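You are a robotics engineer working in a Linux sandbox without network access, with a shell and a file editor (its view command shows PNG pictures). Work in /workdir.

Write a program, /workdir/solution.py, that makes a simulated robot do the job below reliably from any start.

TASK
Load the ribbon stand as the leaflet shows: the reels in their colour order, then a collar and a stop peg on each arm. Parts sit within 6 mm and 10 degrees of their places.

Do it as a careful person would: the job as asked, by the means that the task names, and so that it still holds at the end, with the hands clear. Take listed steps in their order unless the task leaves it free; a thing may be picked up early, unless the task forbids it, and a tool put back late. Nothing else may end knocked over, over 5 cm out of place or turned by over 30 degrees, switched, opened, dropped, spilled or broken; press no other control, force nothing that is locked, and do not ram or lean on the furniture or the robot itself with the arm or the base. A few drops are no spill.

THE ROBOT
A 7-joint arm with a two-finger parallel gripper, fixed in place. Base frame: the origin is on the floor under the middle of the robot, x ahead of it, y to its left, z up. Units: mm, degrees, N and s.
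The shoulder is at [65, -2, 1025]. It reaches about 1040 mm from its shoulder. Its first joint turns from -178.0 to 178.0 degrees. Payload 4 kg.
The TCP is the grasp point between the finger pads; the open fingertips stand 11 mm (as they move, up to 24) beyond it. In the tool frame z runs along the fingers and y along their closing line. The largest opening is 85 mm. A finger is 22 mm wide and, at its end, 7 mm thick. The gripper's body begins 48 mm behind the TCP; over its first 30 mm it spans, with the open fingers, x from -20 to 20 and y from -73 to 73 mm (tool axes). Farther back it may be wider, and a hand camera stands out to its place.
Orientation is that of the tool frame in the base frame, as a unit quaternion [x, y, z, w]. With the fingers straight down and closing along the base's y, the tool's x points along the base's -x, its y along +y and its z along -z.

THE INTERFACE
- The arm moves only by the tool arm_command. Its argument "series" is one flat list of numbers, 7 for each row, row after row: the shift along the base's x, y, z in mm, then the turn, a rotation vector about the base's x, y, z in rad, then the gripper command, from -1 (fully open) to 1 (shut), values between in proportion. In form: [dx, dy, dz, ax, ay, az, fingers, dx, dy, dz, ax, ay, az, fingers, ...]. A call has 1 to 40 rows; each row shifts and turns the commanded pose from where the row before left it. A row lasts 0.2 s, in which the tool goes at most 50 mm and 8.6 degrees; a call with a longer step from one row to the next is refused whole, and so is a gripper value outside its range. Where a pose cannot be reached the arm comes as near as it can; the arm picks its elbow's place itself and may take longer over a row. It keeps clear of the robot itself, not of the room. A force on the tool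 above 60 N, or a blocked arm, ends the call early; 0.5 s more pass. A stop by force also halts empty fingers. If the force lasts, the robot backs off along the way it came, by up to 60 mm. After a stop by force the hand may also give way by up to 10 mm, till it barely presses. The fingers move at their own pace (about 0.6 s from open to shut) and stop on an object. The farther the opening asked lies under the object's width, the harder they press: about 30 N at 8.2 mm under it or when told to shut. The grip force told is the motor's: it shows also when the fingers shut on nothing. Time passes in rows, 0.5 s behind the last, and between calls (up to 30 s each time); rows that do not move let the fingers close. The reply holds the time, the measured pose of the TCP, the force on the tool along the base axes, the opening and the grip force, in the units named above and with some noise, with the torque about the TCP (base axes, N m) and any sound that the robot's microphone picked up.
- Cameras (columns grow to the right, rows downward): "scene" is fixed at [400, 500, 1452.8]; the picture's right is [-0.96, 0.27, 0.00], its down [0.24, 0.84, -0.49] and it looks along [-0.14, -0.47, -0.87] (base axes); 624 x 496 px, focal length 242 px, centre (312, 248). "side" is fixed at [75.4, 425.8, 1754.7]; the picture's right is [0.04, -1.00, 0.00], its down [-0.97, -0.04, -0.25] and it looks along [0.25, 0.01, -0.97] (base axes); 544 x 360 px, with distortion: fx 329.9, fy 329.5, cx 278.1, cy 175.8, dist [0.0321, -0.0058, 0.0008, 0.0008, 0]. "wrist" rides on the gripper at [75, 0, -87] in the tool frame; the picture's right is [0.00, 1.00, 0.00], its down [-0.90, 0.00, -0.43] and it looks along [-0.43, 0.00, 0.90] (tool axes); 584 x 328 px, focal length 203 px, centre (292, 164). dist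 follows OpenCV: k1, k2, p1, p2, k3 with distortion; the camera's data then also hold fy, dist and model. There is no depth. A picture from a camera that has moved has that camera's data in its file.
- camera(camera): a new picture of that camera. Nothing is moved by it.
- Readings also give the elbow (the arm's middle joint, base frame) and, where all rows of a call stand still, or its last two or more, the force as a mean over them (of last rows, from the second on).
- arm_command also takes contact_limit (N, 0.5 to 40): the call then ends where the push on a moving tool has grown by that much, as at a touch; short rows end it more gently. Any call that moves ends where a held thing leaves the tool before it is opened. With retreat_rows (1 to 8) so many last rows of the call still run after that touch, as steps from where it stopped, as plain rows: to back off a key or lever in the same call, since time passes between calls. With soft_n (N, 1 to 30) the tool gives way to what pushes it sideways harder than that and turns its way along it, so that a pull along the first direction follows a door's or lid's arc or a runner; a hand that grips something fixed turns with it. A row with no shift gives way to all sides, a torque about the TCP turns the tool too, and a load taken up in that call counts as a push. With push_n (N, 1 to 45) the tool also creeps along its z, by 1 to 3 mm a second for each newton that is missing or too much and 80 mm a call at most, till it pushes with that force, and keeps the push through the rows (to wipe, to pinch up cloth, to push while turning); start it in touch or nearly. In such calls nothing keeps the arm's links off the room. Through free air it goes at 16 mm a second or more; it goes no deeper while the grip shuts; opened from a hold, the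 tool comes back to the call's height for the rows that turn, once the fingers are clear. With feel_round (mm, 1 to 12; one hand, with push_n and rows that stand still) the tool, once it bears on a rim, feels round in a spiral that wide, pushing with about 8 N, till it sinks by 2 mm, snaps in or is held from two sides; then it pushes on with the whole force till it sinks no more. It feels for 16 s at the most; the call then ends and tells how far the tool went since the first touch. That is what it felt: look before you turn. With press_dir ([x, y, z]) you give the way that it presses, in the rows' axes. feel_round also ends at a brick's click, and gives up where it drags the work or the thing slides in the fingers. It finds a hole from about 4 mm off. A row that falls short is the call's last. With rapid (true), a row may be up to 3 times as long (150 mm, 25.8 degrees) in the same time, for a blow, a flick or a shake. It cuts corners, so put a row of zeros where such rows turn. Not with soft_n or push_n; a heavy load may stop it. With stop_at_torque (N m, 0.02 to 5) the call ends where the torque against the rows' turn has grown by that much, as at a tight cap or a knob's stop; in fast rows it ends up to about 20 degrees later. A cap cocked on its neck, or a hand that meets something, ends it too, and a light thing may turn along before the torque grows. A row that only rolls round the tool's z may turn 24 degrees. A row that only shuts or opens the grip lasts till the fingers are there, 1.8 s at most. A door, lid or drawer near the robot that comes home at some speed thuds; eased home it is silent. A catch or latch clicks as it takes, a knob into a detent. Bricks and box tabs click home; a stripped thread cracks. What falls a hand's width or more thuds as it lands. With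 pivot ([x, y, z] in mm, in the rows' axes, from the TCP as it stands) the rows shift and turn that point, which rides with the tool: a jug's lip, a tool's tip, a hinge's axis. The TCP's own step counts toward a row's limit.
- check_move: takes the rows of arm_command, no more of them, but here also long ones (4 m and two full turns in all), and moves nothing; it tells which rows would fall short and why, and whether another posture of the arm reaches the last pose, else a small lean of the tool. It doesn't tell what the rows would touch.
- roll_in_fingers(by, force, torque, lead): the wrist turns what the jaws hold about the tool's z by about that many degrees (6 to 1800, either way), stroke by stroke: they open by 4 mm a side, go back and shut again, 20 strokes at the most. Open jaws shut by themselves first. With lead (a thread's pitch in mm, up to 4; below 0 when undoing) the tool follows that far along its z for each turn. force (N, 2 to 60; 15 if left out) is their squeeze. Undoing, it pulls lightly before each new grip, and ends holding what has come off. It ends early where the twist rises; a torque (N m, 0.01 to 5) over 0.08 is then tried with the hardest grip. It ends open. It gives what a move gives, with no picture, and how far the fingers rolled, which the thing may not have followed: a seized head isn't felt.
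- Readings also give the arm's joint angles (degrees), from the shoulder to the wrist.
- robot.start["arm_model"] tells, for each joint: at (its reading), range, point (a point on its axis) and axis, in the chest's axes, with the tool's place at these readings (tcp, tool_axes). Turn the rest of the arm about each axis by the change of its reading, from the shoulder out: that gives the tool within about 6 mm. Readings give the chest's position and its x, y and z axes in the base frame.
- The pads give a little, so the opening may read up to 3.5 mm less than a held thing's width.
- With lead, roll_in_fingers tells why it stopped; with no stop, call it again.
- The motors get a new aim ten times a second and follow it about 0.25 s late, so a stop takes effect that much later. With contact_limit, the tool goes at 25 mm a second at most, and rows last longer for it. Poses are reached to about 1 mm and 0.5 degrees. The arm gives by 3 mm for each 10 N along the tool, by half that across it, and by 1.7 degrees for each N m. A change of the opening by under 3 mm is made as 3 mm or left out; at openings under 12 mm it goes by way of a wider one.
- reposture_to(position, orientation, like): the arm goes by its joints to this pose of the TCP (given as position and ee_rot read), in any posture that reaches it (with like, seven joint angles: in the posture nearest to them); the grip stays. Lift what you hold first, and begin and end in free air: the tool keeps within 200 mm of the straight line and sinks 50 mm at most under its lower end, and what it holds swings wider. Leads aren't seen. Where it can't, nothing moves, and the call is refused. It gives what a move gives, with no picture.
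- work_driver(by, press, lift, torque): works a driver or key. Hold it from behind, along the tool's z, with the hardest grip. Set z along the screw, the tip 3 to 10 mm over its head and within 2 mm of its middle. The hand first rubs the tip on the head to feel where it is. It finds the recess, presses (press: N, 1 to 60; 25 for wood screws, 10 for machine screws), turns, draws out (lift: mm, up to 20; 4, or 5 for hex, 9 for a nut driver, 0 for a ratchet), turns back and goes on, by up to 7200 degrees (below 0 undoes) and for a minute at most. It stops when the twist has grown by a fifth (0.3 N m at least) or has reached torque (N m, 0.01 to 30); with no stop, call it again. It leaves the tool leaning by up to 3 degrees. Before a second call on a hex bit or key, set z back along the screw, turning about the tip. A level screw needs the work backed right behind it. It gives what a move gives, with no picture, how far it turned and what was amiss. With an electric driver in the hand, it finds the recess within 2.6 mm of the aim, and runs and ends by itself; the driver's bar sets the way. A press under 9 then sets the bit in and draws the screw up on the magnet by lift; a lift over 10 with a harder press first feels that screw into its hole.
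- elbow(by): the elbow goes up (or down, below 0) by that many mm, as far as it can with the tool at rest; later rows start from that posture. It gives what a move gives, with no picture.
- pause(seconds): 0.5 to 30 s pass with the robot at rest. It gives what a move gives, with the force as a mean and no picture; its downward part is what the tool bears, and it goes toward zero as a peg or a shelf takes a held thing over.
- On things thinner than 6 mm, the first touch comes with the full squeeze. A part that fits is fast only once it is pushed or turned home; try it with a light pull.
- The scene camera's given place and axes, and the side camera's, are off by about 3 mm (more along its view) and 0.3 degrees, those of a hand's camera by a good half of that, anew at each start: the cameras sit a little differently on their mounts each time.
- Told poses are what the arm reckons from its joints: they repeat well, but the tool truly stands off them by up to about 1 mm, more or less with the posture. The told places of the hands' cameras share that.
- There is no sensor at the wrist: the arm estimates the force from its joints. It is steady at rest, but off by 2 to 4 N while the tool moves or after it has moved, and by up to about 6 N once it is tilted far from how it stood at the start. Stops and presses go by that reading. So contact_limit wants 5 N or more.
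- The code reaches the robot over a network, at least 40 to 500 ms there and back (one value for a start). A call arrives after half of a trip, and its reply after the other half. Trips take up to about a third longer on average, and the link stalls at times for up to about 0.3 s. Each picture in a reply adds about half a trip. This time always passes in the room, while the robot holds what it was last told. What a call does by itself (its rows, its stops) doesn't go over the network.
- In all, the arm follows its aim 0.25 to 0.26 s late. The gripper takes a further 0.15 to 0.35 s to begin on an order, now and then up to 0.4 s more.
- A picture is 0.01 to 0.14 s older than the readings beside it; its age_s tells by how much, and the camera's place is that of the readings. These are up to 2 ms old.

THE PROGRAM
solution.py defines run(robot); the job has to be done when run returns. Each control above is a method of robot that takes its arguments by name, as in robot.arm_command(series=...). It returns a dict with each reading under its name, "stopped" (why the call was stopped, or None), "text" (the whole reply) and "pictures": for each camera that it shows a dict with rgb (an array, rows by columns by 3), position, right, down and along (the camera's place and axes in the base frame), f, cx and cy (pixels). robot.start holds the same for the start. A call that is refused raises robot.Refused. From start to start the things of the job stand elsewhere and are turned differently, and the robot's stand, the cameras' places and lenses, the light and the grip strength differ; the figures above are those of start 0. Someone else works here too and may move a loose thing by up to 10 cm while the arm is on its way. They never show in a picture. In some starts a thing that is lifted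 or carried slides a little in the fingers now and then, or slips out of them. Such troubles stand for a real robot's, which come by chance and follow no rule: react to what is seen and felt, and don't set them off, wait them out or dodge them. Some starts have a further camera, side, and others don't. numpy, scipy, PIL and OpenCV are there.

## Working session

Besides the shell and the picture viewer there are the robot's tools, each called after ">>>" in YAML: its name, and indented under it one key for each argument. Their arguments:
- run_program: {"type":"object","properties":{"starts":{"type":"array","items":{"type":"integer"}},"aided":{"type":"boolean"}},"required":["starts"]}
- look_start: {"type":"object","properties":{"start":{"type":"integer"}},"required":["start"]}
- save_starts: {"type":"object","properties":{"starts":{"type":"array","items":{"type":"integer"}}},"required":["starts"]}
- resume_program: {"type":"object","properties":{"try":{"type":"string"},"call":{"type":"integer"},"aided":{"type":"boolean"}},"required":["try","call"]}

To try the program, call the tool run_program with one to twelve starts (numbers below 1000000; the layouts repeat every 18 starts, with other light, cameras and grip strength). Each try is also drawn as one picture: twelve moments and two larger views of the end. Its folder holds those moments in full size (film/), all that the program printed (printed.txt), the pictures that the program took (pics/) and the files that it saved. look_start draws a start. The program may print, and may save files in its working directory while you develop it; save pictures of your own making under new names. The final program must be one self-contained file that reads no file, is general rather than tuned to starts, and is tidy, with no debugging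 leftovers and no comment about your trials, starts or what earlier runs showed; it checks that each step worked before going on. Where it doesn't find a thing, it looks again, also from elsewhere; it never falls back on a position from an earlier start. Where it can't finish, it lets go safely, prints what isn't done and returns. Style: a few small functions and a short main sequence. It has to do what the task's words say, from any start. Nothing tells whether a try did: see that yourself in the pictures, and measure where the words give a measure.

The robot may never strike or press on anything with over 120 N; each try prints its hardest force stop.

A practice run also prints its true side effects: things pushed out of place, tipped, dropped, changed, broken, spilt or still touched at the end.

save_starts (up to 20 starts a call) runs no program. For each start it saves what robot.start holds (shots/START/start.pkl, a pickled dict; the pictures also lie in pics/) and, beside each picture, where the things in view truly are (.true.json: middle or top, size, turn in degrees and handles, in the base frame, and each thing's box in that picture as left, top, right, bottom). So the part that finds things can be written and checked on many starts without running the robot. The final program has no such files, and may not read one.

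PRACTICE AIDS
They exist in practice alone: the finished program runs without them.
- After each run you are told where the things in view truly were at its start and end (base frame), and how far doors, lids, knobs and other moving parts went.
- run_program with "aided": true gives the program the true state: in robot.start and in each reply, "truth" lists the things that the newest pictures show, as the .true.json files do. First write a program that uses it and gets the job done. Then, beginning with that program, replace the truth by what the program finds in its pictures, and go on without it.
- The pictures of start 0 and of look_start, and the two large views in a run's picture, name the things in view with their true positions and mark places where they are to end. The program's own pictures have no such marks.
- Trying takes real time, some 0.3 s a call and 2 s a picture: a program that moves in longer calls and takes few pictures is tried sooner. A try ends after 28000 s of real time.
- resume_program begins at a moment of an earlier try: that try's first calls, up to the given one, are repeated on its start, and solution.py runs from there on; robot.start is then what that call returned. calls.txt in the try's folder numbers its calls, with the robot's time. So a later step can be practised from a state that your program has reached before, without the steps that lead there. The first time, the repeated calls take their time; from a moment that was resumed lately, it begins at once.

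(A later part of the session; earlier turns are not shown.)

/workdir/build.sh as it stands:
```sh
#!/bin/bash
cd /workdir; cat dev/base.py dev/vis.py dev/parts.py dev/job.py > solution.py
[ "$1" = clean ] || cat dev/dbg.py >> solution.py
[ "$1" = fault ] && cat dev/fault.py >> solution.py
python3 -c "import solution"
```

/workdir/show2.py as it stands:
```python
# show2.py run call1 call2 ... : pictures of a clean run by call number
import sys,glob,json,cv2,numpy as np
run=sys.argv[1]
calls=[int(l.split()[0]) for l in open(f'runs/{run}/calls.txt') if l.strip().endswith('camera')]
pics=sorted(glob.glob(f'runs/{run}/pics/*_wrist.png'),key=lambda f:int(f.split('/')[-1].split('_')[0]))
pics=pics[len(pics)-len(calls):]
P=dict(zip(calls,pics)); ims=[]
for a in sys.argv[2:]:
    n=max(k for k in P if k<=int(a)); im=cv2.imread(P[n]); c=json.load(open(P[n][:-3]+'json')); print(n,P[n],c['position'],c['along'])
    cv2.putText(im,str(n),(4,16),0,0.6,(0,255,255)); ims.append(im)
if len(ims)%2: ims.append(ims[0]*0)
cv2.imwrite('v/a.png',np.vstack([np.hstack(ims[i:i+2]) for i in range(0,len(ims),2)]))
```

```bash
cd /workdir && cat > solution.py <<'E'
import numpy as np
def run(robot):
    g = 1 - 2 * 26 / 85.2
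    for i in range(14):
        s = robot.arm_command(series=[0.03, 0, -5.2, 0, 0, 0, g], contact_limit=9)
        r = robot.camera(camera='wrist')
        print(s['t'], s['position'], s['ft_force'], [l for l in s['text'].split('\n') if 'heard' in l], [(t['centre'], t['yaw'], t['tilt']) for t in r['truth'] if 'peg' in t['name'] and t['centre'][1] < 500])
E
```

```text
(no output)
```

>>> resume_program:
  try: "032_start400003"
  call: 290
  aided: true

```text
start 400003: the program ran to its end; ended at 572 s after 28 calls; force stops 0; side effects: ribbon peg l on the floor; picture: runs/035_start400003/film.png
truly, at the start (base frame, mm): narrow ribbon reel middle [368.0, 429.0, 763.0], turned 130.0 degrees; narrow ribbon reel middle [584.0, 212.0, 763.0], turned 130.0 degrees; narrow ribbon reel middle [409.0, 387.0, 763.0], turned 130.0 degrees; narrow ribbon reel middle [625.0, 171.0, 763.0], turned 130.0 degrees; narrow ribbon reel middle [327.0, 470.0, 763.0], turned 130.0 degrees; narrow ribbon reel middle [543.0, 253.0, 763.0], turned 130.0 degrees; wooden collar middle [286.0, 511.0, 754.0], turned -45.0 degrees; stop peg middle [503.0, 173.0, 737.0], turned -92.0 degrees; wooden collar middle [666.0, 130.0, 754.0], turned -49.0 degrees; stop peg middle [280.0, 612.0, 737.0], turned 82.0 degrees
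truly, at the end (base frame, mm): narrow ribbon reel middle [573.0, 457.0, 838.0], turned 45.0 degrees; narrow ribbon reel middle [554.0, 475.0, 838.0], turned 45.0 degrees; narrow ribbon reel middle [536.0, 494.0, 838.0], turned 45.0 degrees; narrow ribbon reel middle [612.0, 417.0, 838.0], turned 45.0 degrees; narrow ribbon reel middle [631.0, 399.0, 838.0], turned 45.0 degrees; narrow ribbon reel middle [649.0, 380.0, 838.0], turned 45.0 degrees; wooden collar middle [521.0, 508.0, 838.0], turned 45.0 degrees; wooden collar middle [663.0, 366.0, 838.0], turned 45.0 degrees; stop peg middle [280.0, 612.0, 737.0], turned 82.0 degrees; waxed holder block middle [794.0, -12.0, 746.0], turned 43.0 degrees; waxed holder block middle [849.0, -66.0, 746.0], turned 45.0 degrees; stick-on rosette middle [921.0, 80.0, 740.0], turned -45.0 degrees
557.4 [489.1, 173.5, 821.8] [-0.8, 0.5, -0.8] [] [([503.0, 173.0, 737.0], -92.0, 90)]
558.5 [488.6, 172.8, 816.9] [-1.1, 0.5, -0.3] [] [([503.0, 173.0, 737.0], -92.0, 90)]
559.6 [489.0, 173.0, 811.2] [-0.6, 0.8, -0.7] [] [([503.0, 173.0, 737.0], -92.0, 90)]
560.8 [488.5, 172.7, 806.4] [-0.1, 0.5, -0.4] [] [([503.0, 173.0, 737.0], -92.0, 90)]
561.9 [488.8, 172.8, 801.3] [-0.4, 0.4, -1.0] [] []
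563.0 [488.9, 173.0, 795.9] [-0.4, 0.2, -0.7] ['heard: thud'] []
564.1 [488.9, 173.1, 790.8] [-0.4, 0.2, -0.7] [] []
565.3 [488.7, 172.9, 785.3] [-0.3, 0.0, -0.7] [] []
566.4 [488.5, 173.2, 779.8] [-0.4, -0.5, -1.1] [] []
567.5 [488.4, 172.6, 774.9] [-0.5, -0.9, -1.2] [] []
568.6 [488.6, 172.8, 769.9] [-0.3, -0.6, -1.4] [] []
569.8 [488.6, 172.7, 764.8] [-0.3, 0.0, -1.1] [] []
570.9 [488.8, 172.6, 760.1] [-0.3, -0.1, -1.2] [] []
572.0 [489.1, 172.8, 754.3] [0.2, 0.1, -1.1] [] [([587.0, -59.0, 7.0], 60.0, 90)]
```

```bash
cd /workdir && ./build.sh clean && cmp solution.py final_030.py && echo restored; python3 - <<'E'
import glob,cv2,numpy as np
p=sorted(glob.glob('runs/035_start400003/pics/*_wrist.png'),key=lambda f:int(f.split('/')[-1].split('_')[0]))[-14:]
print(p[2:6])
ims=[cv2.imread(f) for f in p[2:6]]
cv2.imwrite('v/a.png',np.vstack([np.hstack(ims[:2]),np.hstack(ims[2:])]))
E
```

```text
restored
['runs/035_start400003/pics/343_wrist.png', 'runs/035_start400003/pics/345_wrist.png', 'runs/035_start400003/pics/347_wrist.png', 'runs/035_start400003/pics/349_wrist.png']
```

View /workdir/v/a.png

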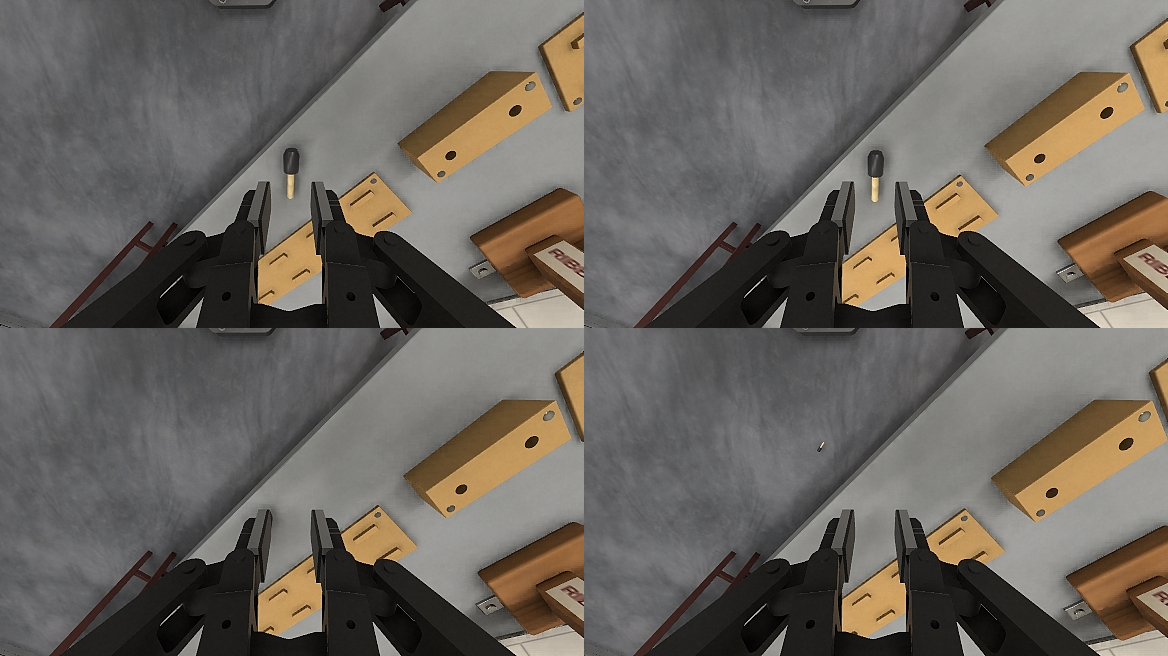

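>>> run_program:
  starts: [251016,251017,251018,251019,251020,251021,251022,251023,251024,251025,251026,251027]
  aided: false

```text
start 251016: the program ran to its end; ended at 1663 s after 802 calls; force stops 0; side effects: none; picture: runs/036_start251016/film.png
truly, at the start (base frame, mm): narrow ribbon reel middle [191.0, 393.0, 763.0], turned 130.0 degrees; narrow ribbon reel middle [407.0, 177.0, 763.0], turned 130.0 degrees; narrow ribbon reel middle [232.0, 352.0, 763.0], turned 130.0 degrees; narrow ribbon reel middle [448.0, 136.0, 763.0], turned 130.0 degrees; narrow ribbon reel middle [150.0, 434.0, 763.0], turned 130.0 degrees; narrow ribbon reel middle [366.0, 218.0, 763.0], turned 130.0 degrees; wooden collar middle [109.0, 475.0, 754.0], turned -49.0 degrees; stop peg middle [355.0, 290.0, 737.0], turned -32.0 degrees; wooden collar middle [489.0, 95.0, 754.0], turned -49.0 degrees; stop peg middle [304.0, 461.0, 737.0], turned 134.0 degrees
truly, at the end (base frame, mm): narrow ribbon reel middle [396.0, 421.0, 838.0], turned 45.0 degrees; narrow ribbon reel middle [378.0, 440.0, 838.0], turned 45.0 degrees; narrow ribbon reel middle [359.0, 458.0, 838.0], turned 45.0 degrees; narrow ribbon reel middle [436.0, 382.0, 838.0], turned 45.0 degrees; narrow ribbon reel middle [454.0, 363.0, 838.0], turned 45.0 degrees; narrow ribbon reel middle [472.0, 345.0, 838.0], turned 45.0 degrees; wooden collar middle [345.0, 472.0, 838.0], turned 45.0 degrees; stop peg middle [500.0, 318.0, 844.0], turned -172.0 degrees; wooden collar middle [487.0, 331.0, 838.0], turned 45.0 degrees; stop peg middle [332.0, 485.0, 844.0], turned 132.0 degrees
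truly, parts that move: light switch rocker turns from -7 (shut) to 7 (open) degrees: 7 at the start, 7 to 7 on the way, 7 at the end

start 251017: the program ran to its end; ended at 1012 s after 500 calls; force stops 0; side effects: none; picture: runs/036_start251017/film.png
truly, at the start (base frame, mm): narrow ribbon reel middle [368.0, 429.0, 763.0], turned 130.0 degrees; narrow ribbon reel middle [584.0, 212.0, 763.0], turned 130.0 degrees; narrow ribbon reel middle [409.0, 387.0, 763.0], turned 130.0 degrees; narrow ribbon reel middle [625.0, 171.0, 763.0], turned 130.0 degrees; narrow ribbon reel middle [327.0, 470.0, 763.0], turned 130.0 degrees; narrow ribbon reel middle [543.0, 253.0, 763.0], turned 130.0 degrees; wooden collar middle [286.0, 511.0, 754.0], turned -45.0 degrees; stop peg middle [503.0, 173.0, 737.0], turned -92.0 degrees; wooden collar middle [666.0, 130.0, 754.0], turned -49.0 degrees; stop peg middle [280.0, 612.0, 737.0], turned 82.0 degrees
truly, at the end (base frame, mm): narrow ribbon reel middle [573.0, 457.0, 838.0], turned 45.0 degrees; narrow ribbon reel middle [554.0, 475.0, 838.0], turned 45.0 degrees; narrow ribbon reel middle [536.0, 494.0, 838.0], turned 45.0 degrees; narrow ribbon reel middle [612.0, 417.0, 838.0], turned 45.0 degrees; narrow ribbon reel middle [631.0, 399.0, 838.0], turned 45.0 degrees; narrow ribbon reel middle [649.0, 380.0, 838.0], turned 45.0 degrees; wooden collar middle [522.0, 508.0, 838.0], turned 45.0 degrees; stop peg middle [675.0, 354.0, 844.0], turned -168.0 degrees; wooden collar middle [663.0, 366.0, 838.0], turned 45.0 degrees; stop peg middle [509.0, 520.0, 844.0], turned 125.0 degrees
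truly, parts that move: light switch rocker turns from -7 (shut) to 7 (open) degrees: 7 at the start, 7 to 7 on the way, 7 at the end

start 251018: the program ran to its end; ended at 753 s after 410 calls; force stops 0; side effects: none; picture: runs/036_start251018/film.png
truly, at the start (base frame, mm): narrow ribbon reel middle [262.0, 322.0, 763.0], turned 130.0 degrees; narrow ribbon reel middle [478.0, 106.0, 763.0], turned 130.0 degrees; narrow ribbon reel middle [303.0, 281.0, 763.0], turned 130.0 degrees; narrow ribbon reel middle [519.0, 65.0, 763.0], turned 130.0 degrees; narrow ribbon reel middle [221.0, 363.0, 763.0], turned 130.0 degrees; narrow ribbon reel middle [437.0, 147.0, 763.0], turned 130.0 degrees; wooden collar middle [180.0, 404.0, 754.0], turned -49.0 degrees; stop peg middle [382.0, 275.0, 737.0], turned 85.0 degrees; wooden collar middle [560.0, 24.0, 754.0], turned -49.0 degrees; stop peg middle [498.0, -34.0, 737.0], turned -159.0 degrees
truly, at the end (base frame, mm): narrow ribbon reel middle [467.0, 351.0, 838.0], turned 45.0 degrees; narrow ribbon reel middle [448.0, 369.0, 838.0], turned 45.0 degrees; narrow ribbon reel middle [430.0, 388.0, 838.0], turned 45.0 degrees; narrow ribbon reel middle [506.0, 311.0, 838.0], turned 45.0 degrees; narrow ribbon reel middle [525.0, 293.0, 838.0], turned 45.0 degrees; narrow ribbon reel middle [543.0, 274.0, 838.0], turned 45.0 degrees; wooden collar middle [416.0, 402.0, 838.0], turned 45.0 degrees; stop peg middle [403.0, 414.0, 844.0], turned 79.0 degrees; wooden collar middle [557.0, 260.0, 838.0], turned 45.0 degrees; stop peg middle [570.0, 247.0, 844.0], turned -166.0 degrees
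truly, parts that move: light switch rocker turns from -7 (shut) to 7 (open) degrees: 7 at the start, 7 to 7 on the way, 7 at the end

start 251019: the program ran to its end; ended at 1203 s after 574 calls; force stops 0; side effects: none; picture: runs/036_start251019/film.png
truly, at the start (base frame, mm): narrow ribbon reel middle [297.0, 499.0, 763.0], turned 130.0 degrees; narrow ribbon reel middle [513.0, 283.0, 763.0], turned 130.0 degrees; narrow ribbon reel middle [338.0, 458.0, 763.0], turned 130.0 degrees; narrow ribbon reel middle [554.0, 242.0, 763.0], turned 130.0 degrees; narrow ribbon reel middle [256.0, 540.0, 763.0], turned 130.0 degrees; narrow ribbon reel middle [472.0, 324.0, 763.0], turned 130.0 degrees; wooden collar middle [215.0, 581.0, 754.0], turned -49.0 degrees; stop peg middle [380.0, 568.0, 737.0], turned 108.0 degrees; wooden collar middle [595.0, 201.0, 754.0], turned -49.0 degrees; stop peg middle [197.0, 488.0, 737.0], turned -152.0 degrees
truly, at the end (base frame, mm): narrow ribbon reel middle [502.0, 527.0, 838.0], turned 45.0 degrees; narrow ribbon reel middle [484.0, 546.0, 838.0], turned 45.0 degrees; narrow ribbon reel middle [465.0, 564.0, 838.0], turned 45.0 degrees; narrow ribbon reel middle [542.0, 488.0, 838.0], turned 45.0 degrees; narrow ribbon reel middle [560.0, 470.0, 838.0], turned 45.0 degrees; narrow ribbon reel middle [578.0, 451.0, 838.0], turned 45.0 degrees; wooden collar middle [451.0, 578.0, 838.0], turned 45.0 degrees; stop peg middle [438.0, 591.0, 844.0], turned -56.0 degrees; wooden collar middle [593.0, 437.0, 838.0], turned 45.0 degrees; stop peg middle [605.0, 424.0, 844.0], turned -169.0 degrees
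truly, parts that move: light switch rocker turns from -7 (shut) to 7 (open) degrees: 7 at the start, 7 to 7 on the way, 7 at the end

start 251020: the program ran to its end; ended at 906 s after 475 calls; force stops 0; side effects: none; picture: runs/036_start251020/film.png
truly, at the start (base frame, mm): narrow ribbon reel middle [297.0, 570.0, 763.0], turned 130.0 degrees; narrow ribbon reel middle [513.0, 354.0, 763.0], turned 130.0 degrees; narrow ribbon reel middle [338.0, 529.0, 763.0], turned 130.0 degrees; narrow ribbon reel middle [554.0, 313.0, 763.0], turned 130.0 degrees; narrow ribbon reel middle [256.0, 611.0, 763.0], turned 130.0 degrees; narrow ribbon reel middle [472.0, 395.0, 763.0], turned 130.0 degrees; wooden collar middle [215.0, 652.0, 754.0], turned -49.0 degrees; stop peg middle [509.0, 263.0, 737.0], turned 79.0 degrees; wooden collar middle [595.0, 272.0, 754.0], turned -49.0 degrees; stop peg middle [628.0, 401.0, 737.0], turned 85.0 degrees
truly, at the end (base frame, mm): narrow ribbon reel middle [502.0, 598.0, 838.0], turned 45.0 degrees; narrow ribbon reel middle [484.0, 617.0, 838.0], turned 45.0 degrees; narrow ribbon reel middle [465.0, 635.0, 838.0], turned 45.0 degrees; narrow ribbon reel middle [541.0, 558.0, 838.0], turned 45.0 degrees; narrow ribbon reel middle [560.0, 540.0, 838.0], turned 45.0 degrees; narrow ribbon reel middle [578.0, 522.0, 838.0], turned 45.0 degrees; wooden collar middle [451.0, 649.0, 838.0], turned 45.0 degrees; stop peg middle [439.0, 662.0, 844.0], turned 57.0 degrees; wooden collar middle [593.0, 508.0, 838.0], turned 45.0 degrees; stop peg middle [605.0, 495.0, 844.0], turned 168.0 degrees
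truly, parts that move: light switch rocker turns from -7 (shut) to 7 (open) degrees: 7 at the start, 7 to 7 on the way, 7 at the end

start 251021: the program ran to its end; ended at 827 s after 434 calls; force stops 0; side effects: none; picture: runs/036_start251021/film.png
truly, at the start (base frame, mm): narrow ribbon reel middle [297.0, 358.0, 763.0], turned 130.0 degrees; narrow ribbon reel middle [513.0, 141.0, 763.0], turned 130.0 degrees; narrow ribbon reel middle [338.0, 317.0, 763.0], turned 130.0 degrees; narrow ribbon reel middle [554.0, 100.0, 763.0], turned 130.0 degrees; narrow ribbon reel middle [256.0, 399.0, 763.0], turned 130.0 degrees; narrow ribbon reel middle [472.0, 182.0, 763.0], turned 130.0 degrees; wooden collar middle [215.0, 440.0, 754.0], turned -49.0 degrees; stop peg middle [488.0, 47.0, 737.0], turned -99.0 degrees; wooden collar middle [595.0, 59.0, 754.0], turned -49.0 degrees; stop peg middle [417.0, 341.0, 737.0], turned 22.0 degrees
truly, at the end (base frame, mm): narrow ribbon reel middle [502.0, 386.0, 838.0], turned 45.0 degrees; narrow ribbon reel middle [484.0, 404.0, 838.0], turned 45.0 degrees; narrow ribbon reel middle [465.0, 423.0, 838.0], turned 45.0 degrees; narrow ribbon reel middle [542.0, 346.0, 838.0], turned 45.0 degrees; narrow ribbon reel middle [560.0, 328.0, 838.0], turned 45.0 degrees; narrow ribbon reel middle [578.0, 310.0, 838.0], turned 45.0 degrees; wooden collar middle [451.0, 437.0, 838.0], turned 45.0 degrees; stop peg middle [605.0, 283.0, 844.0], turned -169.0 degrees; wooden collar middle [593.0, 296.0, 838.0], turned 45.0 degrees; stop peg middle [439.0, 450.0, 844.0], turned 169.0 degrees
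truly, parts that move: light switch rocker turns from -7 (shut) to 7 (open) degrees: 7 at the start, 7 to 7 on the way, 7 at the end

start 251022: the program ran to its end; ended at 1008 s after 505 calls; force stops 0; side effects: none; picture: runs/036_start251022/film.png
truly, at the start (base frame, mm): narrow ribbon reel middle [332.0, 464.0, 763.0], turned 130.0 degrees; narrow ribbon reel middle [549.0, 247.0, 763.0], turned 130.0 degrees; narrow ribbon reel middle [373.0, 423.0, 763.0], turned 130.0 degrees; narrow ribbon reel middle [590.0, 206.0, 763.0], turned 130.0 degrees; narrow ribbon reel middle [291.0, 505.0, 763.0], turned 130.0 degrees; narrow ribbon reel middle [508.0, 288.0, 763.0], turned 130.0 degrees; wooden collar middle [250.0, 546.0, 754.0], turned -49.0 degrees; stop peg middle [321.0, 618.0, 737.0], turned -77.0 degrees; wooden collar middle [631.0, 165.0, 754.0], turned -49.0 degrees; stop peg middle [647.0, 213.0, 738.0], turned -37.0 degrees
truly, at the end (base frame, mm): narrow ribbon reel middle [537.0, 492.0, 838.0], turned 45.0 degrees; narrow ribbon reel middle [519.0, 511.0, 838.0], turned 45.0 degrees; narrow ribbon reel middle [501.0, 529.0, 838.0], turned 45.0 degrees; narrow ribbon reel middle [577.0, 453.0, 838.0], turned 45.0 degrees; narrow ribbon reel middle [595.0, 434.0, 838.0], turned 45.0 degrees; narrow ribbon reel middle [614.0, 416.0, 838.0], turned 45.0 degrees; wooden collar middle [487.0, 543.0, 838.0], turned 45.0 degrees; stop peg middle [474.0, 555.0, 844.0], turned -11.0 degrees; wooden collar middle [628.0, 402.0, 838.0], turned 45.0 degrees; stop peg middle [640.0, 389.0, 844.0], turned 168.0 degrees
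truly, parts that move: light switch rocker turns from -7 (shut) to 7 (open) degrees: 7 at the start, 7 to 7 on the way, 7 at the end

start 251023: the program ran to its end; ended at 960 s after 435 calls; force stops 0; side effects: none; picture: runs/036_start251023/film.png
truly, at the start (base frame, mm): narrow ribbon reel middle [332.0, 464.0, 763.0], turned 130.0 degrees; narrow ribbon reel middle [549.0, 247.0, 763.0], turned 130.0 degrees; narrow ribbon reel middle [373.0, 423.0, 763.0], turned 130.0 degrees; narrow ribbon reel middle [590.0, 206.0, 763.0], turned 130.0 degrees; narrow ribbon reel middle [291.0, 505.0, 763.0], turned 130.0 degrees; narrow ribbon reel middle [508.0, 288.0, 763.0], turned 130.0 degrees; wooden collar middle [250.0, 546.0, 754.0], turned -49.0 degrees; stop peg middle [515.0, 166.0, 737.0], turned -62.0 degrees; wooden collar middle [631.0, 165.0, 754.0], turned -49.0 degrees; stop peg middle [511.0, 366.0, 737.0], turned 132.0 degrees
truly, at the end (base frame, mm): narrow ribbon reel middle [537.0, 492.0, 838.0], turned 45.0 degrees; narrow ribbon reel middle [519.0, 510.0, 838.0], turned 45.0 degrees; narrow ribbon reel middle [501.0, 529.0, 838.0], turned 45.0 degrees; narrow ribbon reel middle [577.0, 453.0, 838.0], turned 45.0 degrees; narrow ribbon reel middle [595.0, 434.0, 838.0], turned 45.0 degrees; narrow ribbon reel middle [614.0, 416.0, 838.0], turned 45.0 degrees; wooden collar middle [486.0, 543.0, 838.0], turned 45.0 degrees; stop peg middle [641.0, 389.0, 844.0], turned -168.0 degrees; wooden collar middle [628.0, 402.0, 838.0], turned 45.0 degrees; stop peg middle [474.0, 555.0, 844.0], turned 101.0 degrees

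start 251024: the program ran to its end; ended at 900 s after 443 calls; force stops 0; side effects: none; picture: runs/036_start251024/film.png
truly, at the start (base frame, mm): narrow ribbon reel middle [226.0, 429.0, 763.0], turned 130.0 degrees; narrow ribbon reel middle [443.0, 212.0, 763.0], turned 130.0 degrees; narrow ribbon reel middle [267.0, 387.0, 763.0], turned 130.0 degrees; narrow ribbon reel middle [484.0, 171.0, 763.0], turned 130.0 degrees; narrow ribbon reel middle [185.0, 470.0, 763.0], turned 130.0 degrees; narrow ribbon reel middle [402.0, 253.0, 763.0], turned 130.0 degrees; wooden collar middle [144.0, 511.0, 754.0], turned -49.0 degrees; stop peg middle [309.0, 254.0, 737.0], turned -180.0 degrees; wooden collar middle [525.0, 130.0, 754.0], turned -49.0 degrees; stop peg middle [425.0, 124.0, 737.0], turned -58.0 degrees
truly, at the end (base frame, mm): narrow ribbon reel middle [431.0, 457.0, 838.0], turned 45.0 degrees; narrow ribbon reel middle [413.0, 475.0, 838.0], turned 45.0 degrees; narrow ribbon reel middle [394.0, 494.0, 838.0], turned -135.0 degrees; narrow ribbon reel middle [471.0, 417.0, 838.0], turned 45.0 degrees; narrow ribbon reel middle [489.0, 399.0, 838.0], turned 45.0 degrees; narrow ribbon reel middle [508.0, 380.0, 838.0], turned 45.0 degrees; wooden collar middle [380.0, 508.0, 838.0], turned 45.0 degrees; stop peg middle [368.0, 520.0, 844.0], turned 33.0 degrees; wooden collar middle [522.0, 366.0, 838.0], turned 45.0 degrees; stop peg middle [535.0, 353.0, 844.0], turned -169.0 degrees
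truly, parts that move: light switch rocker turns from -7 (shut) to 7 (open) degrees: 7 at the start, 7 to 7 on the way, 7 at the end

start 251025: the program ran to its end; ended at 872 s after 441 calls; force stops 0; side effects: none; picture: runs/036_start251025/film.png
truly, at the start (base frame, mm): narrow ribbon reel middle [297.0, 499.0, 763.0], turned 130.0 degrees; narrow ribbon reel middle [513.0, 283.0, 763.0], turned 130.0 degrees; narrow ribbon reel middle [338.0, 458.0, 763.0], turned 130.0 degrees; narrow ribbon reel middle [554.0, 242.0, 763.0], turned 130.0 degrees; narrow ribbon reel middle [256.0, 540.0, 763.0], turned 130.0 degrees; narrow ribbon reel middle [472.0, 324.0, 763.0], turned 130.0 degrees; wooden collar middle [215.0, 581.0, 754.0], turned -49.0 degrees; stop peg middle [367.0, 535.0, 737.0], turned -49.0 degrees; wooden collar middle [595.0, 201.0, 754.0], turned -49.0 degrees; stop peg middle [240.0, 652.0, 737.0], turned 71.0 degrees
truly, at the end (base frame, mm): narrow ribbon reel middle [502.0, 528.0, 838.0], turned 45.0 degrees; narrow ribbon reel middle [484.0, 546.0, 838.0], turned 45.0 degrees; narrow ribbon reel middle [465.0, 564.0, 838.0], turned 45.0 degrees; narrow ribbon reel middle [542.0, 488.0, 838.0], turned 45.0 degrees; narrow ribbon reel middle [560.0, 469.0, 838.0], turned 45.0 degrees; narrow ribbon reel middle [578.0, 451.0, 838.0], turned 45.0 degrees; wooden collar middle [451.0, 578.0, 838.0], turned 45.0 degrees; stop peg middle [605.0, 424.0, 844.0], turned -169.0 degrees; wooden collar middle [593.0, 437.0, 838.0], turned 45.0 degrees; stop peg middle [438.0, 591.0, 844.0], turned 34.0 degrees
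truly, parts that move: light switch rocker turns from -7 (shut) to 7 (open) degrees: 7 at the start, 7 to 7 on the way, 7 at the end

start 251026: the program ran to its end; ended at 862 s after 407 calls; force stops 0; side effects: none; picture: runs/036_start251026/film.png
truly, at the start (base frame, mm): narrow ribbon reel middle [332.0, 464.0, 763.0], turned 130.0 degrees; narrow ribbon reel middle [549.0, 247.0, 763.0], turned 130.0 degrees; narrow ribbon reel middle [373.0, 423.0, 763.0], turned 130.0 degrees; narrow ribbon reel middle [590.0, 206.0, 763.0], turned 130.0 degrees; narrow ribbon reel middle [291.0, 505.0, 763.0], turned 130.0 degrees; narrow ribbon reel middle [508.0, 288.0, 763.0], turned 130.0 degrees; wooden collar middle [250.0, 546.0, 754.0], turned -49.0 degrees; stop peg middle [466.0, 390.0, 737.0], turned 26.0 degrees; wooden collar middle [631.0, 165.0, 754.0], turned -49.0 degrees; stop peg middle [444.0, 247.0, 737.0], turned 65.0 degrees
truly, at the end (base frame, mm): narrow ribbon reel middle [537.0, 492.0, 838.0], turned 45.0 degrees; narrow ribbon reel middle [519.0, 510.0, 838.0], turned 45.0 degrees; narrow ribbon reel middle [500.0, 529.0, 838.0], turned 45.0 degrees; narrow ribbon reel middle [577.0, 453.0, 838.0], turned 45.0 degrees; narrow ribbon reel middle [595.0, 434.0, 838.0], turned 45.0 degrees; narrow ribbon reel middle [614.0, 416.0, 838.0], turned 45.0 degrees; wooden collar middle [487.0, 543.0, 838.0], turned 45.0 degrees; stop peg middle [474.0, 556.0, 844.0], turned 96.0 degrees; wooden collar middle [628.0, 402.0, 838.0], turned 45.0 degrees; stop peg middle [640.0, 389.0, 844.0], turned 168.0 degrees
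truly, parts that move: light switch rocker turns from -7 (shut) to 7 (open) degrees: 7 at the start, 7 to 7 on the way, 7 at the end

start 251027: the program ran to its end; ended at 832 s after 401 calls; force stops 0; side effects: none; picture: runs/036_start251027/film.png
truly, at the start (base frame, mm): narrow ribbon reel middle [262.0, 464.0, 763.0], turned 130.0 degrees; narrow ribbon reel middle [478.0, 247.0, 763.0], turned 130.0 degrees; narrow ribbon reel middle [303.0, 423.0, 763.0], turned 130.0 degrees; narrow ribbon reel middle [519.0, 206.0, 763.0], turned 130.0 degrees; narrow ribbon reel middle [221.0, 505.0, 763.0], turned 130.0 degrees; narrow ribbon reel middle [437.0, 288.0, 763.0], turned 130.0 degrees; wooden collar middle [180.0, 546.0, 754.0], turned -49.0 degrees; stop peg middle [404.0, 393.0, 737.0], turned 33.0 degrees; wooden collar middle [560.0, 165.0, 754.0], turned -49.0 degrees; stop peg middle [420.0, 229.0, 737.0], turned -45.0 degrees; waxed holder block middle [688.0, 23.0, 746.0], turned 43.0 degrees; waxed holder block middle [742.0, -31.0, 746.0], turned 45.0 degrees
truly, at the end (base frame, mm): narrow ribbon reel middle [466.0, 492.0, 838.0], turned 45.0 degrees; narrow ribbon reel middle [448.0, 510.0, 838.0], turned 45.0 degrees; narrow ribbon reel middle [430.0, 529.0, 838.0], turned 45.0 degrees; narrow ribbon reel middle [506.0, 453.0, 838.0], turned 45.0 degrees; narrow ribbon reel middle [525.0, 434.0, 838.0], turned 45.0 degrees; narrow ribbon reel middle [543.0, 416.0, 838.0], turned 45.0 degrees; wooden collar middle [416.0, 543.0, 838.0], turned 45.0 degrees; stop peg middle [403.0, 556.0, 844.0], turned 103.0 degrees; wooden collar middle [557.0, 402.0, 838.0], turned 45.0 degrees; stop peg middle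 [570.0, 389.0, 844.0], turned 169.0 degrees
truly, parts that move: light switch rocker turns from -7 (shut) to 7 (open) degrees: 7 at the start, 7 to 7 on the way, 7 at the end
```

```bash
cd /workdir && python3 - <<'E'
import glob
for d in sorted(glob.glob('runs/036_*')):
    L=[l.split() for l in open(d+'/calls.txt')]
    L=[l for l in L if l and l[0].isdigit()]
    k=[l[-1] for l in L]
    out=[]
    for i,x in enumerate(k):
        if x=='pause' and k[i+1]!='camera':
            back=next(j for j in range(i,-1,-1) if k[j]=='camera'); fwd=next(j for j in range(i,len(k)) if k[j]=='camera')
            out.append(f'{L[i][0]}({i-back},{fwd-i})')
    print(d[-6:],len(k),' '.join(out), '|', open(d+'/printed.txt').read()[:80])
E
```

```text
251016 802 297(6,15) 339(13,6) 362(4,6) 385(4,6) 407(3,6) 431(4,6) 454(3,6) 476(3,6) 498(3,6) 521(3,7) 545(4,6) 567(3,6) 601(7,16) 639(8,7) 708(6,21) 723(21,6) 755(12,6) | 
251017 500 297(6,18) 381(7,16) 416(5,7) 443(7,13) | 
251018 410 346(6,19) | 
251019 574 296(6,11) 300(10,7) 326(6,17) 401(1,6) 420(1,6) 447(4,7) 479(7,14) 486(14,7) 513(7,15) | 
251020 475 304(6,15) 338(6,15) 372(6,14) | 
251021 434 297(6,19) 380(5,7) | 
251022 505 149(7,7) 168(5,13) 192(5,16) 370(6,15) 408(9,7) | 
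251023 435 293(6,14) 373(6,15) | 
251024 443 303(6,14) 382(6,15) | 
251025 441 297(6,20) 380(6,17) | 
251026 407 304(6,15) | 
251027 401 300(7,15) | 
```

View /workdir/runs/036_start251016/film.png

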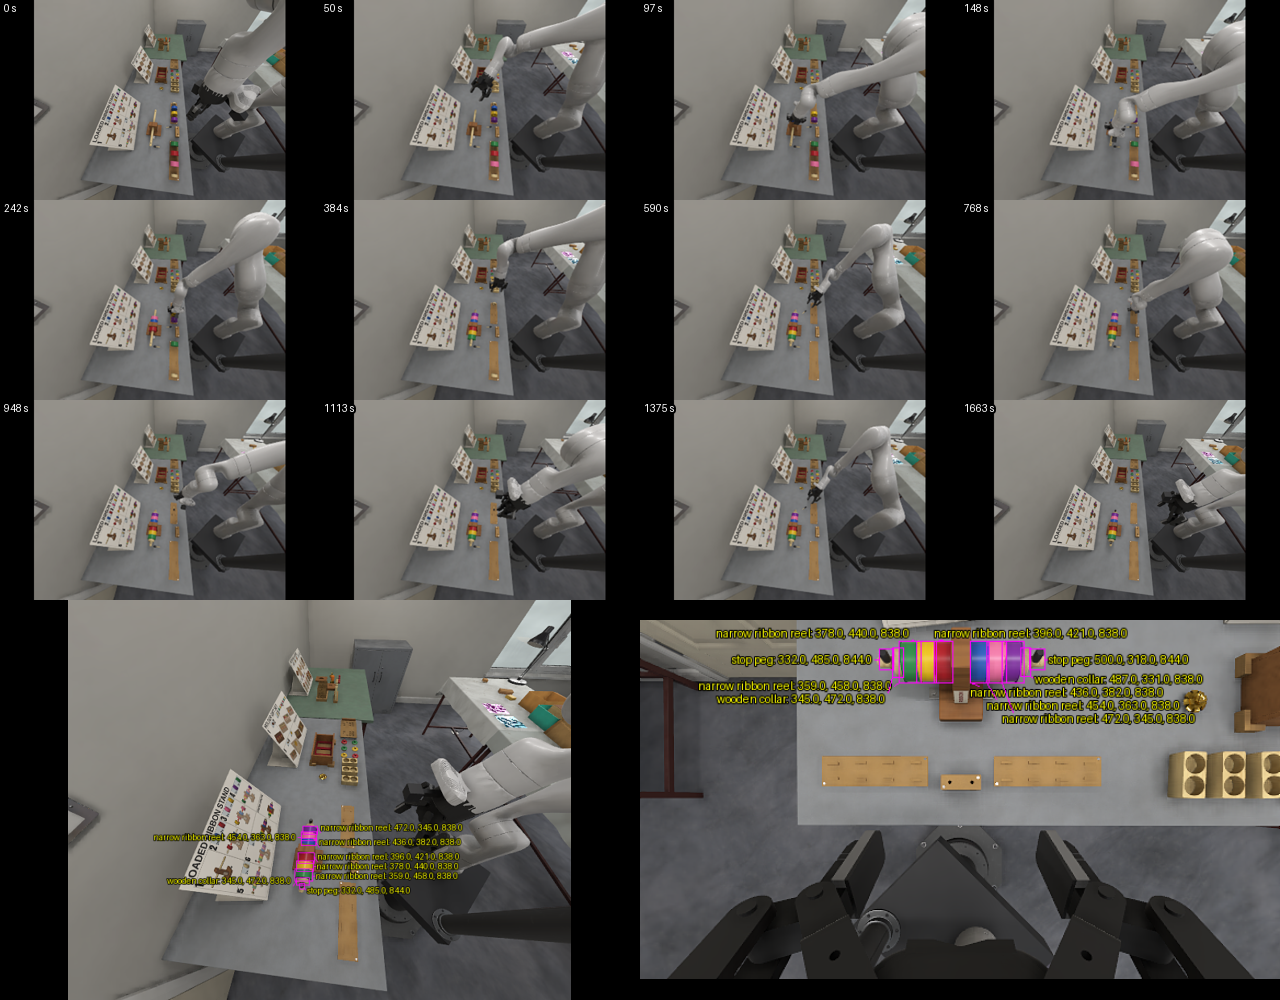

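```bash
cd /workdir && python3 show2.py 036_start251016 326 345 356 358 381 450 563 594 && sed -n 326,364p runs/036_start251016/calls.txt | tr '\n' ';' | sed 's/arm_command/ac/g'
```

```text
326 runs/036_start251016/pics/372_wrist.png [489.0, 140.7, 920.9] [0.0029, 0.3378, -0.9412]
345 runs/036_start251016/pics/392_wrist.png [156.1, 381.1, 1200.5] [-0.0061, -0.0105, -0.9999]
356 runs/036_start251016/pics/403_wrist.png [362.2, 228.7, 977.1] [0.2303, -0.2495, -0.9406]
358 runs/036_start251016/pics/406_wrist.png [402.8, 186.1, 921.3] [0.2234, -0.2481, -0.9426]
381 runs/036_start251016/pics/430_wrist.png [533.9, 10.2, 844.9] [-0.514, 0.707, -0.4857]
449 runs/036_start251016/pics/502_wrist.png [325.0, 234.7, 954.1] [0.5927, -0.4123, -0.6919]
562 runs/036_start251016/pics/620_wrist.png [499.1, 81.4, 992.6] [-0.2941, 0.3144, -0.9026]
594 runs/036_start251016/pics/653_wrist.png [445.1, -19.0, 846.9] [-0.01, 0.8701, -0.4926]
326 589.8 s camera;327 591.1 s ac;328 594.8 s ac;329 595.6 s ac;330 596.8 s ac;331 597.7 s ac;332 601.8 s ac;333 604.0 s ac;334 606.1 s ac;335 608.0 s ac;336 610.0 s ac;337 612.0 s ac;338 613.0 s ac;339 614.1 s pause;340 615.2 s ac;341 616.0 s ac;342 617.4 s ac;343 622.2 s reposture_to;344 624.0 s ac;345 624.1 s camera;346 628.5 s reposture_to;347 632.8 s ac;348 634.7 s ac;349 638.5 s ac;350 639.3 s ac;351 640.4 s ac;352 641.6 s ac;353 643.6 s ac;354 647.6 s reposture_to;355 651.4 s ac;356 651.5 s camera;357 655.6 s ac;358 655.6 s camera;359 656.5 s ac;360 657.7 s ac;361 661.2 s ac;362 662.3 s pause;363 663.1 s ac;364 664.4 s ac;
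```

View /workdir/v/a.png

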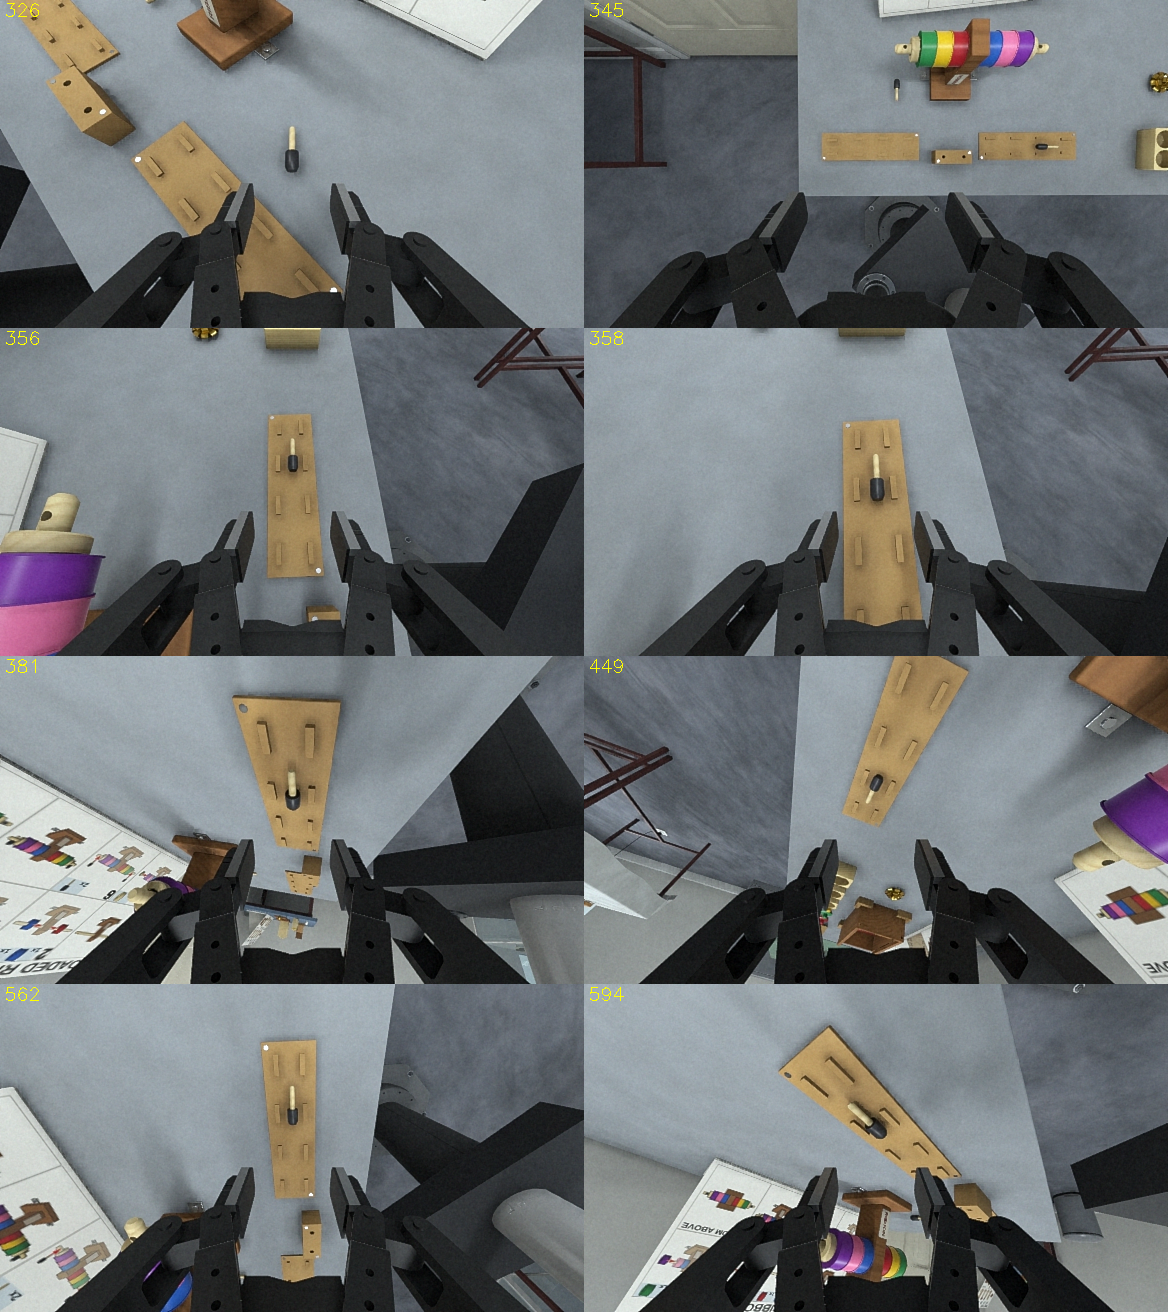

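```bash
cd /workdir && cat > solution.py <<'E'
import numpy as np
from scipy.spatial.transform import Rotation
def run(robot):
    s = robot.start
    R = Rotation.from_quat(s['ee_rot']); p = np.array(s['position'])
    c = p + R.apply([(x, y, 23.5) for x in (-11, 11) for y in (-20, -13, 13, 20)])
    print({k: s.get(k) for k in ('t', 'position', 'width', 'ft_force', 'stopped')}, 'lowest', (c[:, 2].min() - 730).round(1), R.as_euler('ZXY', degrees=True).round())
    def pegs(tag):
        r = robot.camera(camera='wrist')
        print(tag, r['width'], [(t['centre'], t['yaw'], t['tilt'], Rotation.from_quat(r['ee_rot']).inv().apply(np.array(t['centre']) - r['position']).round(1).tolist()) for t in r['truth'] if 'peg' in t['name'] and t['centre'][1] < 300])
    pegs('before')
    robot.arm_command(series=[0, 0, 1, 0, 0, 0, 1 - 2 * 26 / 85.2])
    s = robot.arm_command(series=[0, 0, 0, 0, 0, 0, 1])
    pegs('shut')
    s = robot.arm_command(series=[0, 0, 5, 0, 0, 0, 1] * 6)
    pegs('lifted')
E
```

```text
(no output)
```

>>> resume_program:
  try: "036_start251016"
  call: 361
  aided: true

```text
start 251016: the program crashed; ended at 661 s after 1 calls; force stops 0; side effects: none; picture: runs/037_start251016/film.png
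truly, at the start (base frame, mm): narrow ribbon reel middle [191.0, 393.0, 763.0], turned 130.0 degrees; narrow ribbon reel middle [407.0, 177.0, 763.0], turned 130.0 degrees; narrow ribbon reel middle [232.0, 352.0, 763.0], turned 130.0 degrees; narrow ribbon reel middle [448.0, 136.0, 763.0], turned 130.0 degrees; narrow ribbon reel middle [150.0, 434.0, 763.0], turned 130.0 degrees; narrow ribbon reel middle [366.0, 218.0, 763.0], turned 130.0 degrees; wooden collar middle [109.0, 475.0, 754.0], turned -49.0 degrees; stop peg middle [355.0, 290.0, 737.0], turned -32.0 degrees; wooden collar middle [489.0, 95.0, 754.0], turned -49.0 degrees; stop peg middle [304.0, 461.0, 737.0], turned 134.0 degrees
truly, at the end (base frame, mm): narrow ribbon reel middle [396.0, 421.0, 838.0], turned 45.0 degrees; narrow ribbon reel middle [378.0, 440.0, 838.0], turned 45.0 degrees; narrow ribbon reel middle [359.0, 458.0, 838.0], turned 45.0 degrees; narrow ribbon reel middle [436.0, 382.0, 838.0], turned 45.0 degrees; narrow ribbon reel middle [454.0, 363.0, 838.0], turned 45.0 degrees; narrow ribbon reel middle [472.0, 345.0, 838.0], turned 45.0 degrees; wooden collar middle [345.0, 472.0, 838.0], turned 46.0 degrees; stop peg middle [454.0, 127.0, 741.0], turned -136.0 degrees; wooden collar middle [486.0, 331.0, 838.0], turned 45.0 degrees; stop peg middle [304.0, 461.0, 737.0], turned 134.0 degrees; waxed holder block middle [617.0, -47.0, 746.0], turned 43.0 degrees; stick-on rosette middle [745.0, 45.0, 740.0], turned -45.0 degrees; waxed holder block middle [672.0, -102.0, 746.0], turned 45.0 degrees; waxed holder block middle [726.0, -156.0, 746.0], turned 47.0 degrees; leaflet middle [619.0, 550.0, 863.0], turned -39.0 degrees
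truly, parts that move: light switch rocker turns from -7 (shut) to 7 (open) degrees: 7 at the start, 7 to 7 on the way, 7 at the end
{'t': 661.2, 'position': [437.1, 147.5, 763.2], 'width': 25.9, 'ft_force': [0.4, -1.5, 2.0], 'stopped': "stopped in row 15: the force on the tool changed by as much as was asked; the commanded pose now lies on the row's line, as far along as the tool got"} lowest 8.7 [ 130.   -0. -135.]
Traceback (most recent call last):
  File "solution.py", line 11, in run
    pegs('before')
    ~~~~^^^^^^^^^^
  File "solution.py", line 10, in pegs
    print(tag, r['width'], [(t['centre'], t['yaw'], t['tilt'], Rotation.from_quat(r['ee_rot']).inv().apply(np.array(t['centre']) - r['position']).round(1).tolist()) for t in r['truth'] if 'peg' in t['name'] and t['centre'][1] < 300])
               ~^^^^^^^^^
KeyError: 'width'
```

>>> resume_program:
  try: "036_start251016"
  call: 384
  aided: true

```text
start 251016: the program crashed; ended at 716 s after 1 calls; force stops 0; side effects: none; picture: runs/038_start251016/film.png
truly, at the start (base frame, mm): narrow ribbon reel middle [191.0, 393.0, 763.0], turned 130.0 degrees; narrow ribbon reel middle [407.0, 177.0, 763.0], turned 130.0 degrees; narrow ribbon reel middle [232.0, 352.0, 763.0], turned 130.0 degrees; narrow ribbon reel middle [448.0, 136.0, 763.0], turned 130.0 degrees; narrow ribbon reel middle [150.0, 434.0, 763.0], turned 130.0 degrees; narrow ribbon reel middle [366.0, 218.0, 763.0], turned 130.0 degrees; wooden collar middle [109.0, 475.0, 754.0], turned -49.0 degrees; stop peg middle [355.0, 290.0, 737.0], turned -32.0 degrees; wooden collar middle [489.0, 95.0, 754.0], turned -49.0 degrees; stop peg middle [304.0, 461.0, 737.0], turned 134.0 degrees
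truly, at the end (base frame, mm): narrow ribbon reel middle [396.0, 421.0, 838.0], turned 45.0 degrees; narrow ribbon reel middle [378.0, 440.0, 838.0], turned 45.0 degrees; narrow ribbon reel middle [359.0, 458.0, 838.0], turned 45.0 degrees; narrow ribbon reel middle [436.0, 382.0, 838.0], turned 45.0 degrees; narrow ribbon reel middle [454.0, 363.0, 838.0], turned 45.0 degrees; narrow ribbon reel middle [472.0, 345.0, 838.0], turned 45.0 degrees; wooden collar middle [345.0, 472.0, 838.0], turned 46.0 degrees; stop peg middle [454.0, 127.0, 741.0], turned -136.0 degrees; wooden collar middle [487.0, 331.0, 838.0], turned 45.0 degrees; stop peg middle [304.0, 461.0, 737.0], turned 134.0 degrees; waxed holder block middle [617.0, -47.0, 746.0], turned 43.0 degrees; stick-on rosette middle [745.0, 45.0, 740.0], turned -45.0 degrees; waxed holder block middle [672.0, -102.0, 746.0], turned 45.0 degrees; waxed holder block middle [726.0, -156.0, 746.0], turned 47.0 degrees; leaflet middle [619.0, 550.0, 863.0], turned -39.0 degrees
{'t': 715.8, 'position': [445.0, 130.1, 766.9], 'width': 25.5, 'ft_force': [1.0, -1.3, 0.2], 'stopped': "stopped in row 15: the force on the tool changed by as much as was asked; the commanded pose now lies on the row's line, as far along as the tool got"} lowest 8.3 [135. -10. 145.]
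Traceback (most recent call last):
  File "solution.py", line 11, in run
    pegs('before')
    ~~~~^^^^^^^^^^
  File "solution.py", line 10, in pegs
    print(tag, r['width'], [(t['centre'], t['yaw'], t['tilt'], Rotation.from_quat(r['ee_rot']).inv().apply(np.array(t['centre']) - r['position']).round(1).tolist()) for t in r['truth'] if 'peg' in t['name'] and t['centre'][1] < 300])
               ~^^^^^^^^^
KeyError: 'width'
```

>>> resume_program:
  try: "036_start251016"
  call: 406
  aided: true

```text
start 251016: the program crashed; ended at 768 s after 1 calls; force stops 0; side effects: none; picture: runs/039_start251016/film.png
truly, at the start (base frame, mm): narrow ribbon reel middle [191.0, 393.0, 763.0], turned 130.0 degrees; narrow ribbon reel middle [407.0, 177.0, 763.0], turned 130.0 degrees; narrow ribbon reel middle [232.0, 352.0, 763.0], turned 130.0 degrees; narrow ribbon reel middle [448.0, 136.0, 763.0], turned 130.0 degrees; narrow ribbon reel middle [150.0, 434.0, 763.0], turned 130.0 degrees; narrow ribbon reel middle [366.0, 218.0, 763.0], turned 130.0 degrees; wooden collar middle [109.0, 475.0, 754.0], turned -49.0 degrees; stop peg middle [355.0, 290.0, 737.0], turned -32.0 degrees; wooden collar middle [489.0, 95.0, 754.0], turned -49.0 degrees; stop peg middle [304.0, 461.0, 737.0], turned 134.0 degrees
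truly, at the end (base frame, mm): narrow ribbon reel middle [396.0, 421.0, 838.0], turned 45.0 degrees; narrow ribbon reel middle [378.0, 440.0, 838.0], turned 45.0 degrees; narrow ribbon reel middle [359.0, 458.0, 838.0], turned 45.0 degrees; narrow ribbon reel middle [436.0, 382.0, 838.0], turned 45.0 degrees; narrow ribbon reel middle [454.0, 363.0, 838.0], turned 45.0 degrees; narrow ribbon reel middle [472.0, 345.0, 838.0], turned 45.0 degrees; wooden collar middle [345.0, 472.0, 838.0], turned 46.0 degrees; stop peg middle [454.0, 127.0, 741.0], turned -136.0 degrees; wooden collar middle [486.0, 331.0, 838.0], turned 45.0 degrees; stop peg middle [304.0, 461.0, 737.0], turned 134.0 degrees; waxed holder block middle [617.0, -47.0, 746.0], turned 43.0 degrees; stick-on rosette middle [745.0, 45.0, 740.0], turned -45.0 degrees; waxed holder block middle [672.0, -102.0, 746.0], turned 45.0 degrees; waxed holder block middle [726.0, -156.0, 746.0], turned 47.0 degrees; leaflet middle [619.0, 550.0, 863.0], turned -39.0 degrees
{'t': 767.6, 'position': [445.7, 143.4, 766.3], 'width': 25.5, 'ft_force': [0.0, -1.3, 1.5], 'stopped': "stopped in row 15: the force on the tool changed by as much as was asked; the commanded pose now lies on the row's line, as far along as the tool got"} lowest 7.5 [ 155.   10. -160.]
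Traceback (most recent call last):
  File "solution.py", line 11, in run
    pegs('before')
    ~~~~^^^^^^^^^^
  File "solution.py", line 10, in pegs
    print(tag, r['width'], [(t['centre'], t['yaw'], t['tilt'], Rotation.from_quat(r['ee_rot']).inv().apply(np.array(t['centre']) - r['position']).round(1).tolist()) for t in r['truth'] if 'peg' in t['name'] and t['centre'][1] < 300])
               ~^^^^^^^^^
KeyError: 'width'
```

```bash
cd /workdir && sed -i "s/def pegs(tag):/def pegs(tag, s):/; s/r\['width'\]/s['width']/; s/r\['ee_rot'\]/s['ee_rot']/; s/- r\['position'\]/- s['position']/; s/pegs('\([a-z]*\)')/pegs('\1', s)/" solution.py && cat solution.py | tail -10
```

```text
    print({k: s.get(k) for k in ('t', 'position', 'width', 'ft_force', 'stopped')}, 'lowest', (c[:, 2].min() - 730).round(1), R.as_euler('ZXY', degrees=True).round())
    def pegs(tag, s):
        r = robot.camera(camera='wrist')
        print(tag, s['width'], [(t['centre'], t['yaw'], t['tilt'], Rotation.from_quat(s['ee_rot']).inv().apply(np.array(t['centre']) - s['position']).round(1).tolist()) for t in r['truth'] if 'peg' in t['name'] and t['centre'][1] < 300])
    pegs('before', s)
    robot.arm_command(series=[0, 0, 1, 0, 0, 0, 1 - 2 * 26 / 85.2])
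    s = robot.arm_command(series=[0, 0, 0, 0, 0, 0, 1])
    pegs('shut', s)
    s = robot.arm_command(series=[0, 0, 5, 0, 0, 0, 1] * 6)
    pegs('lifted', s)
```

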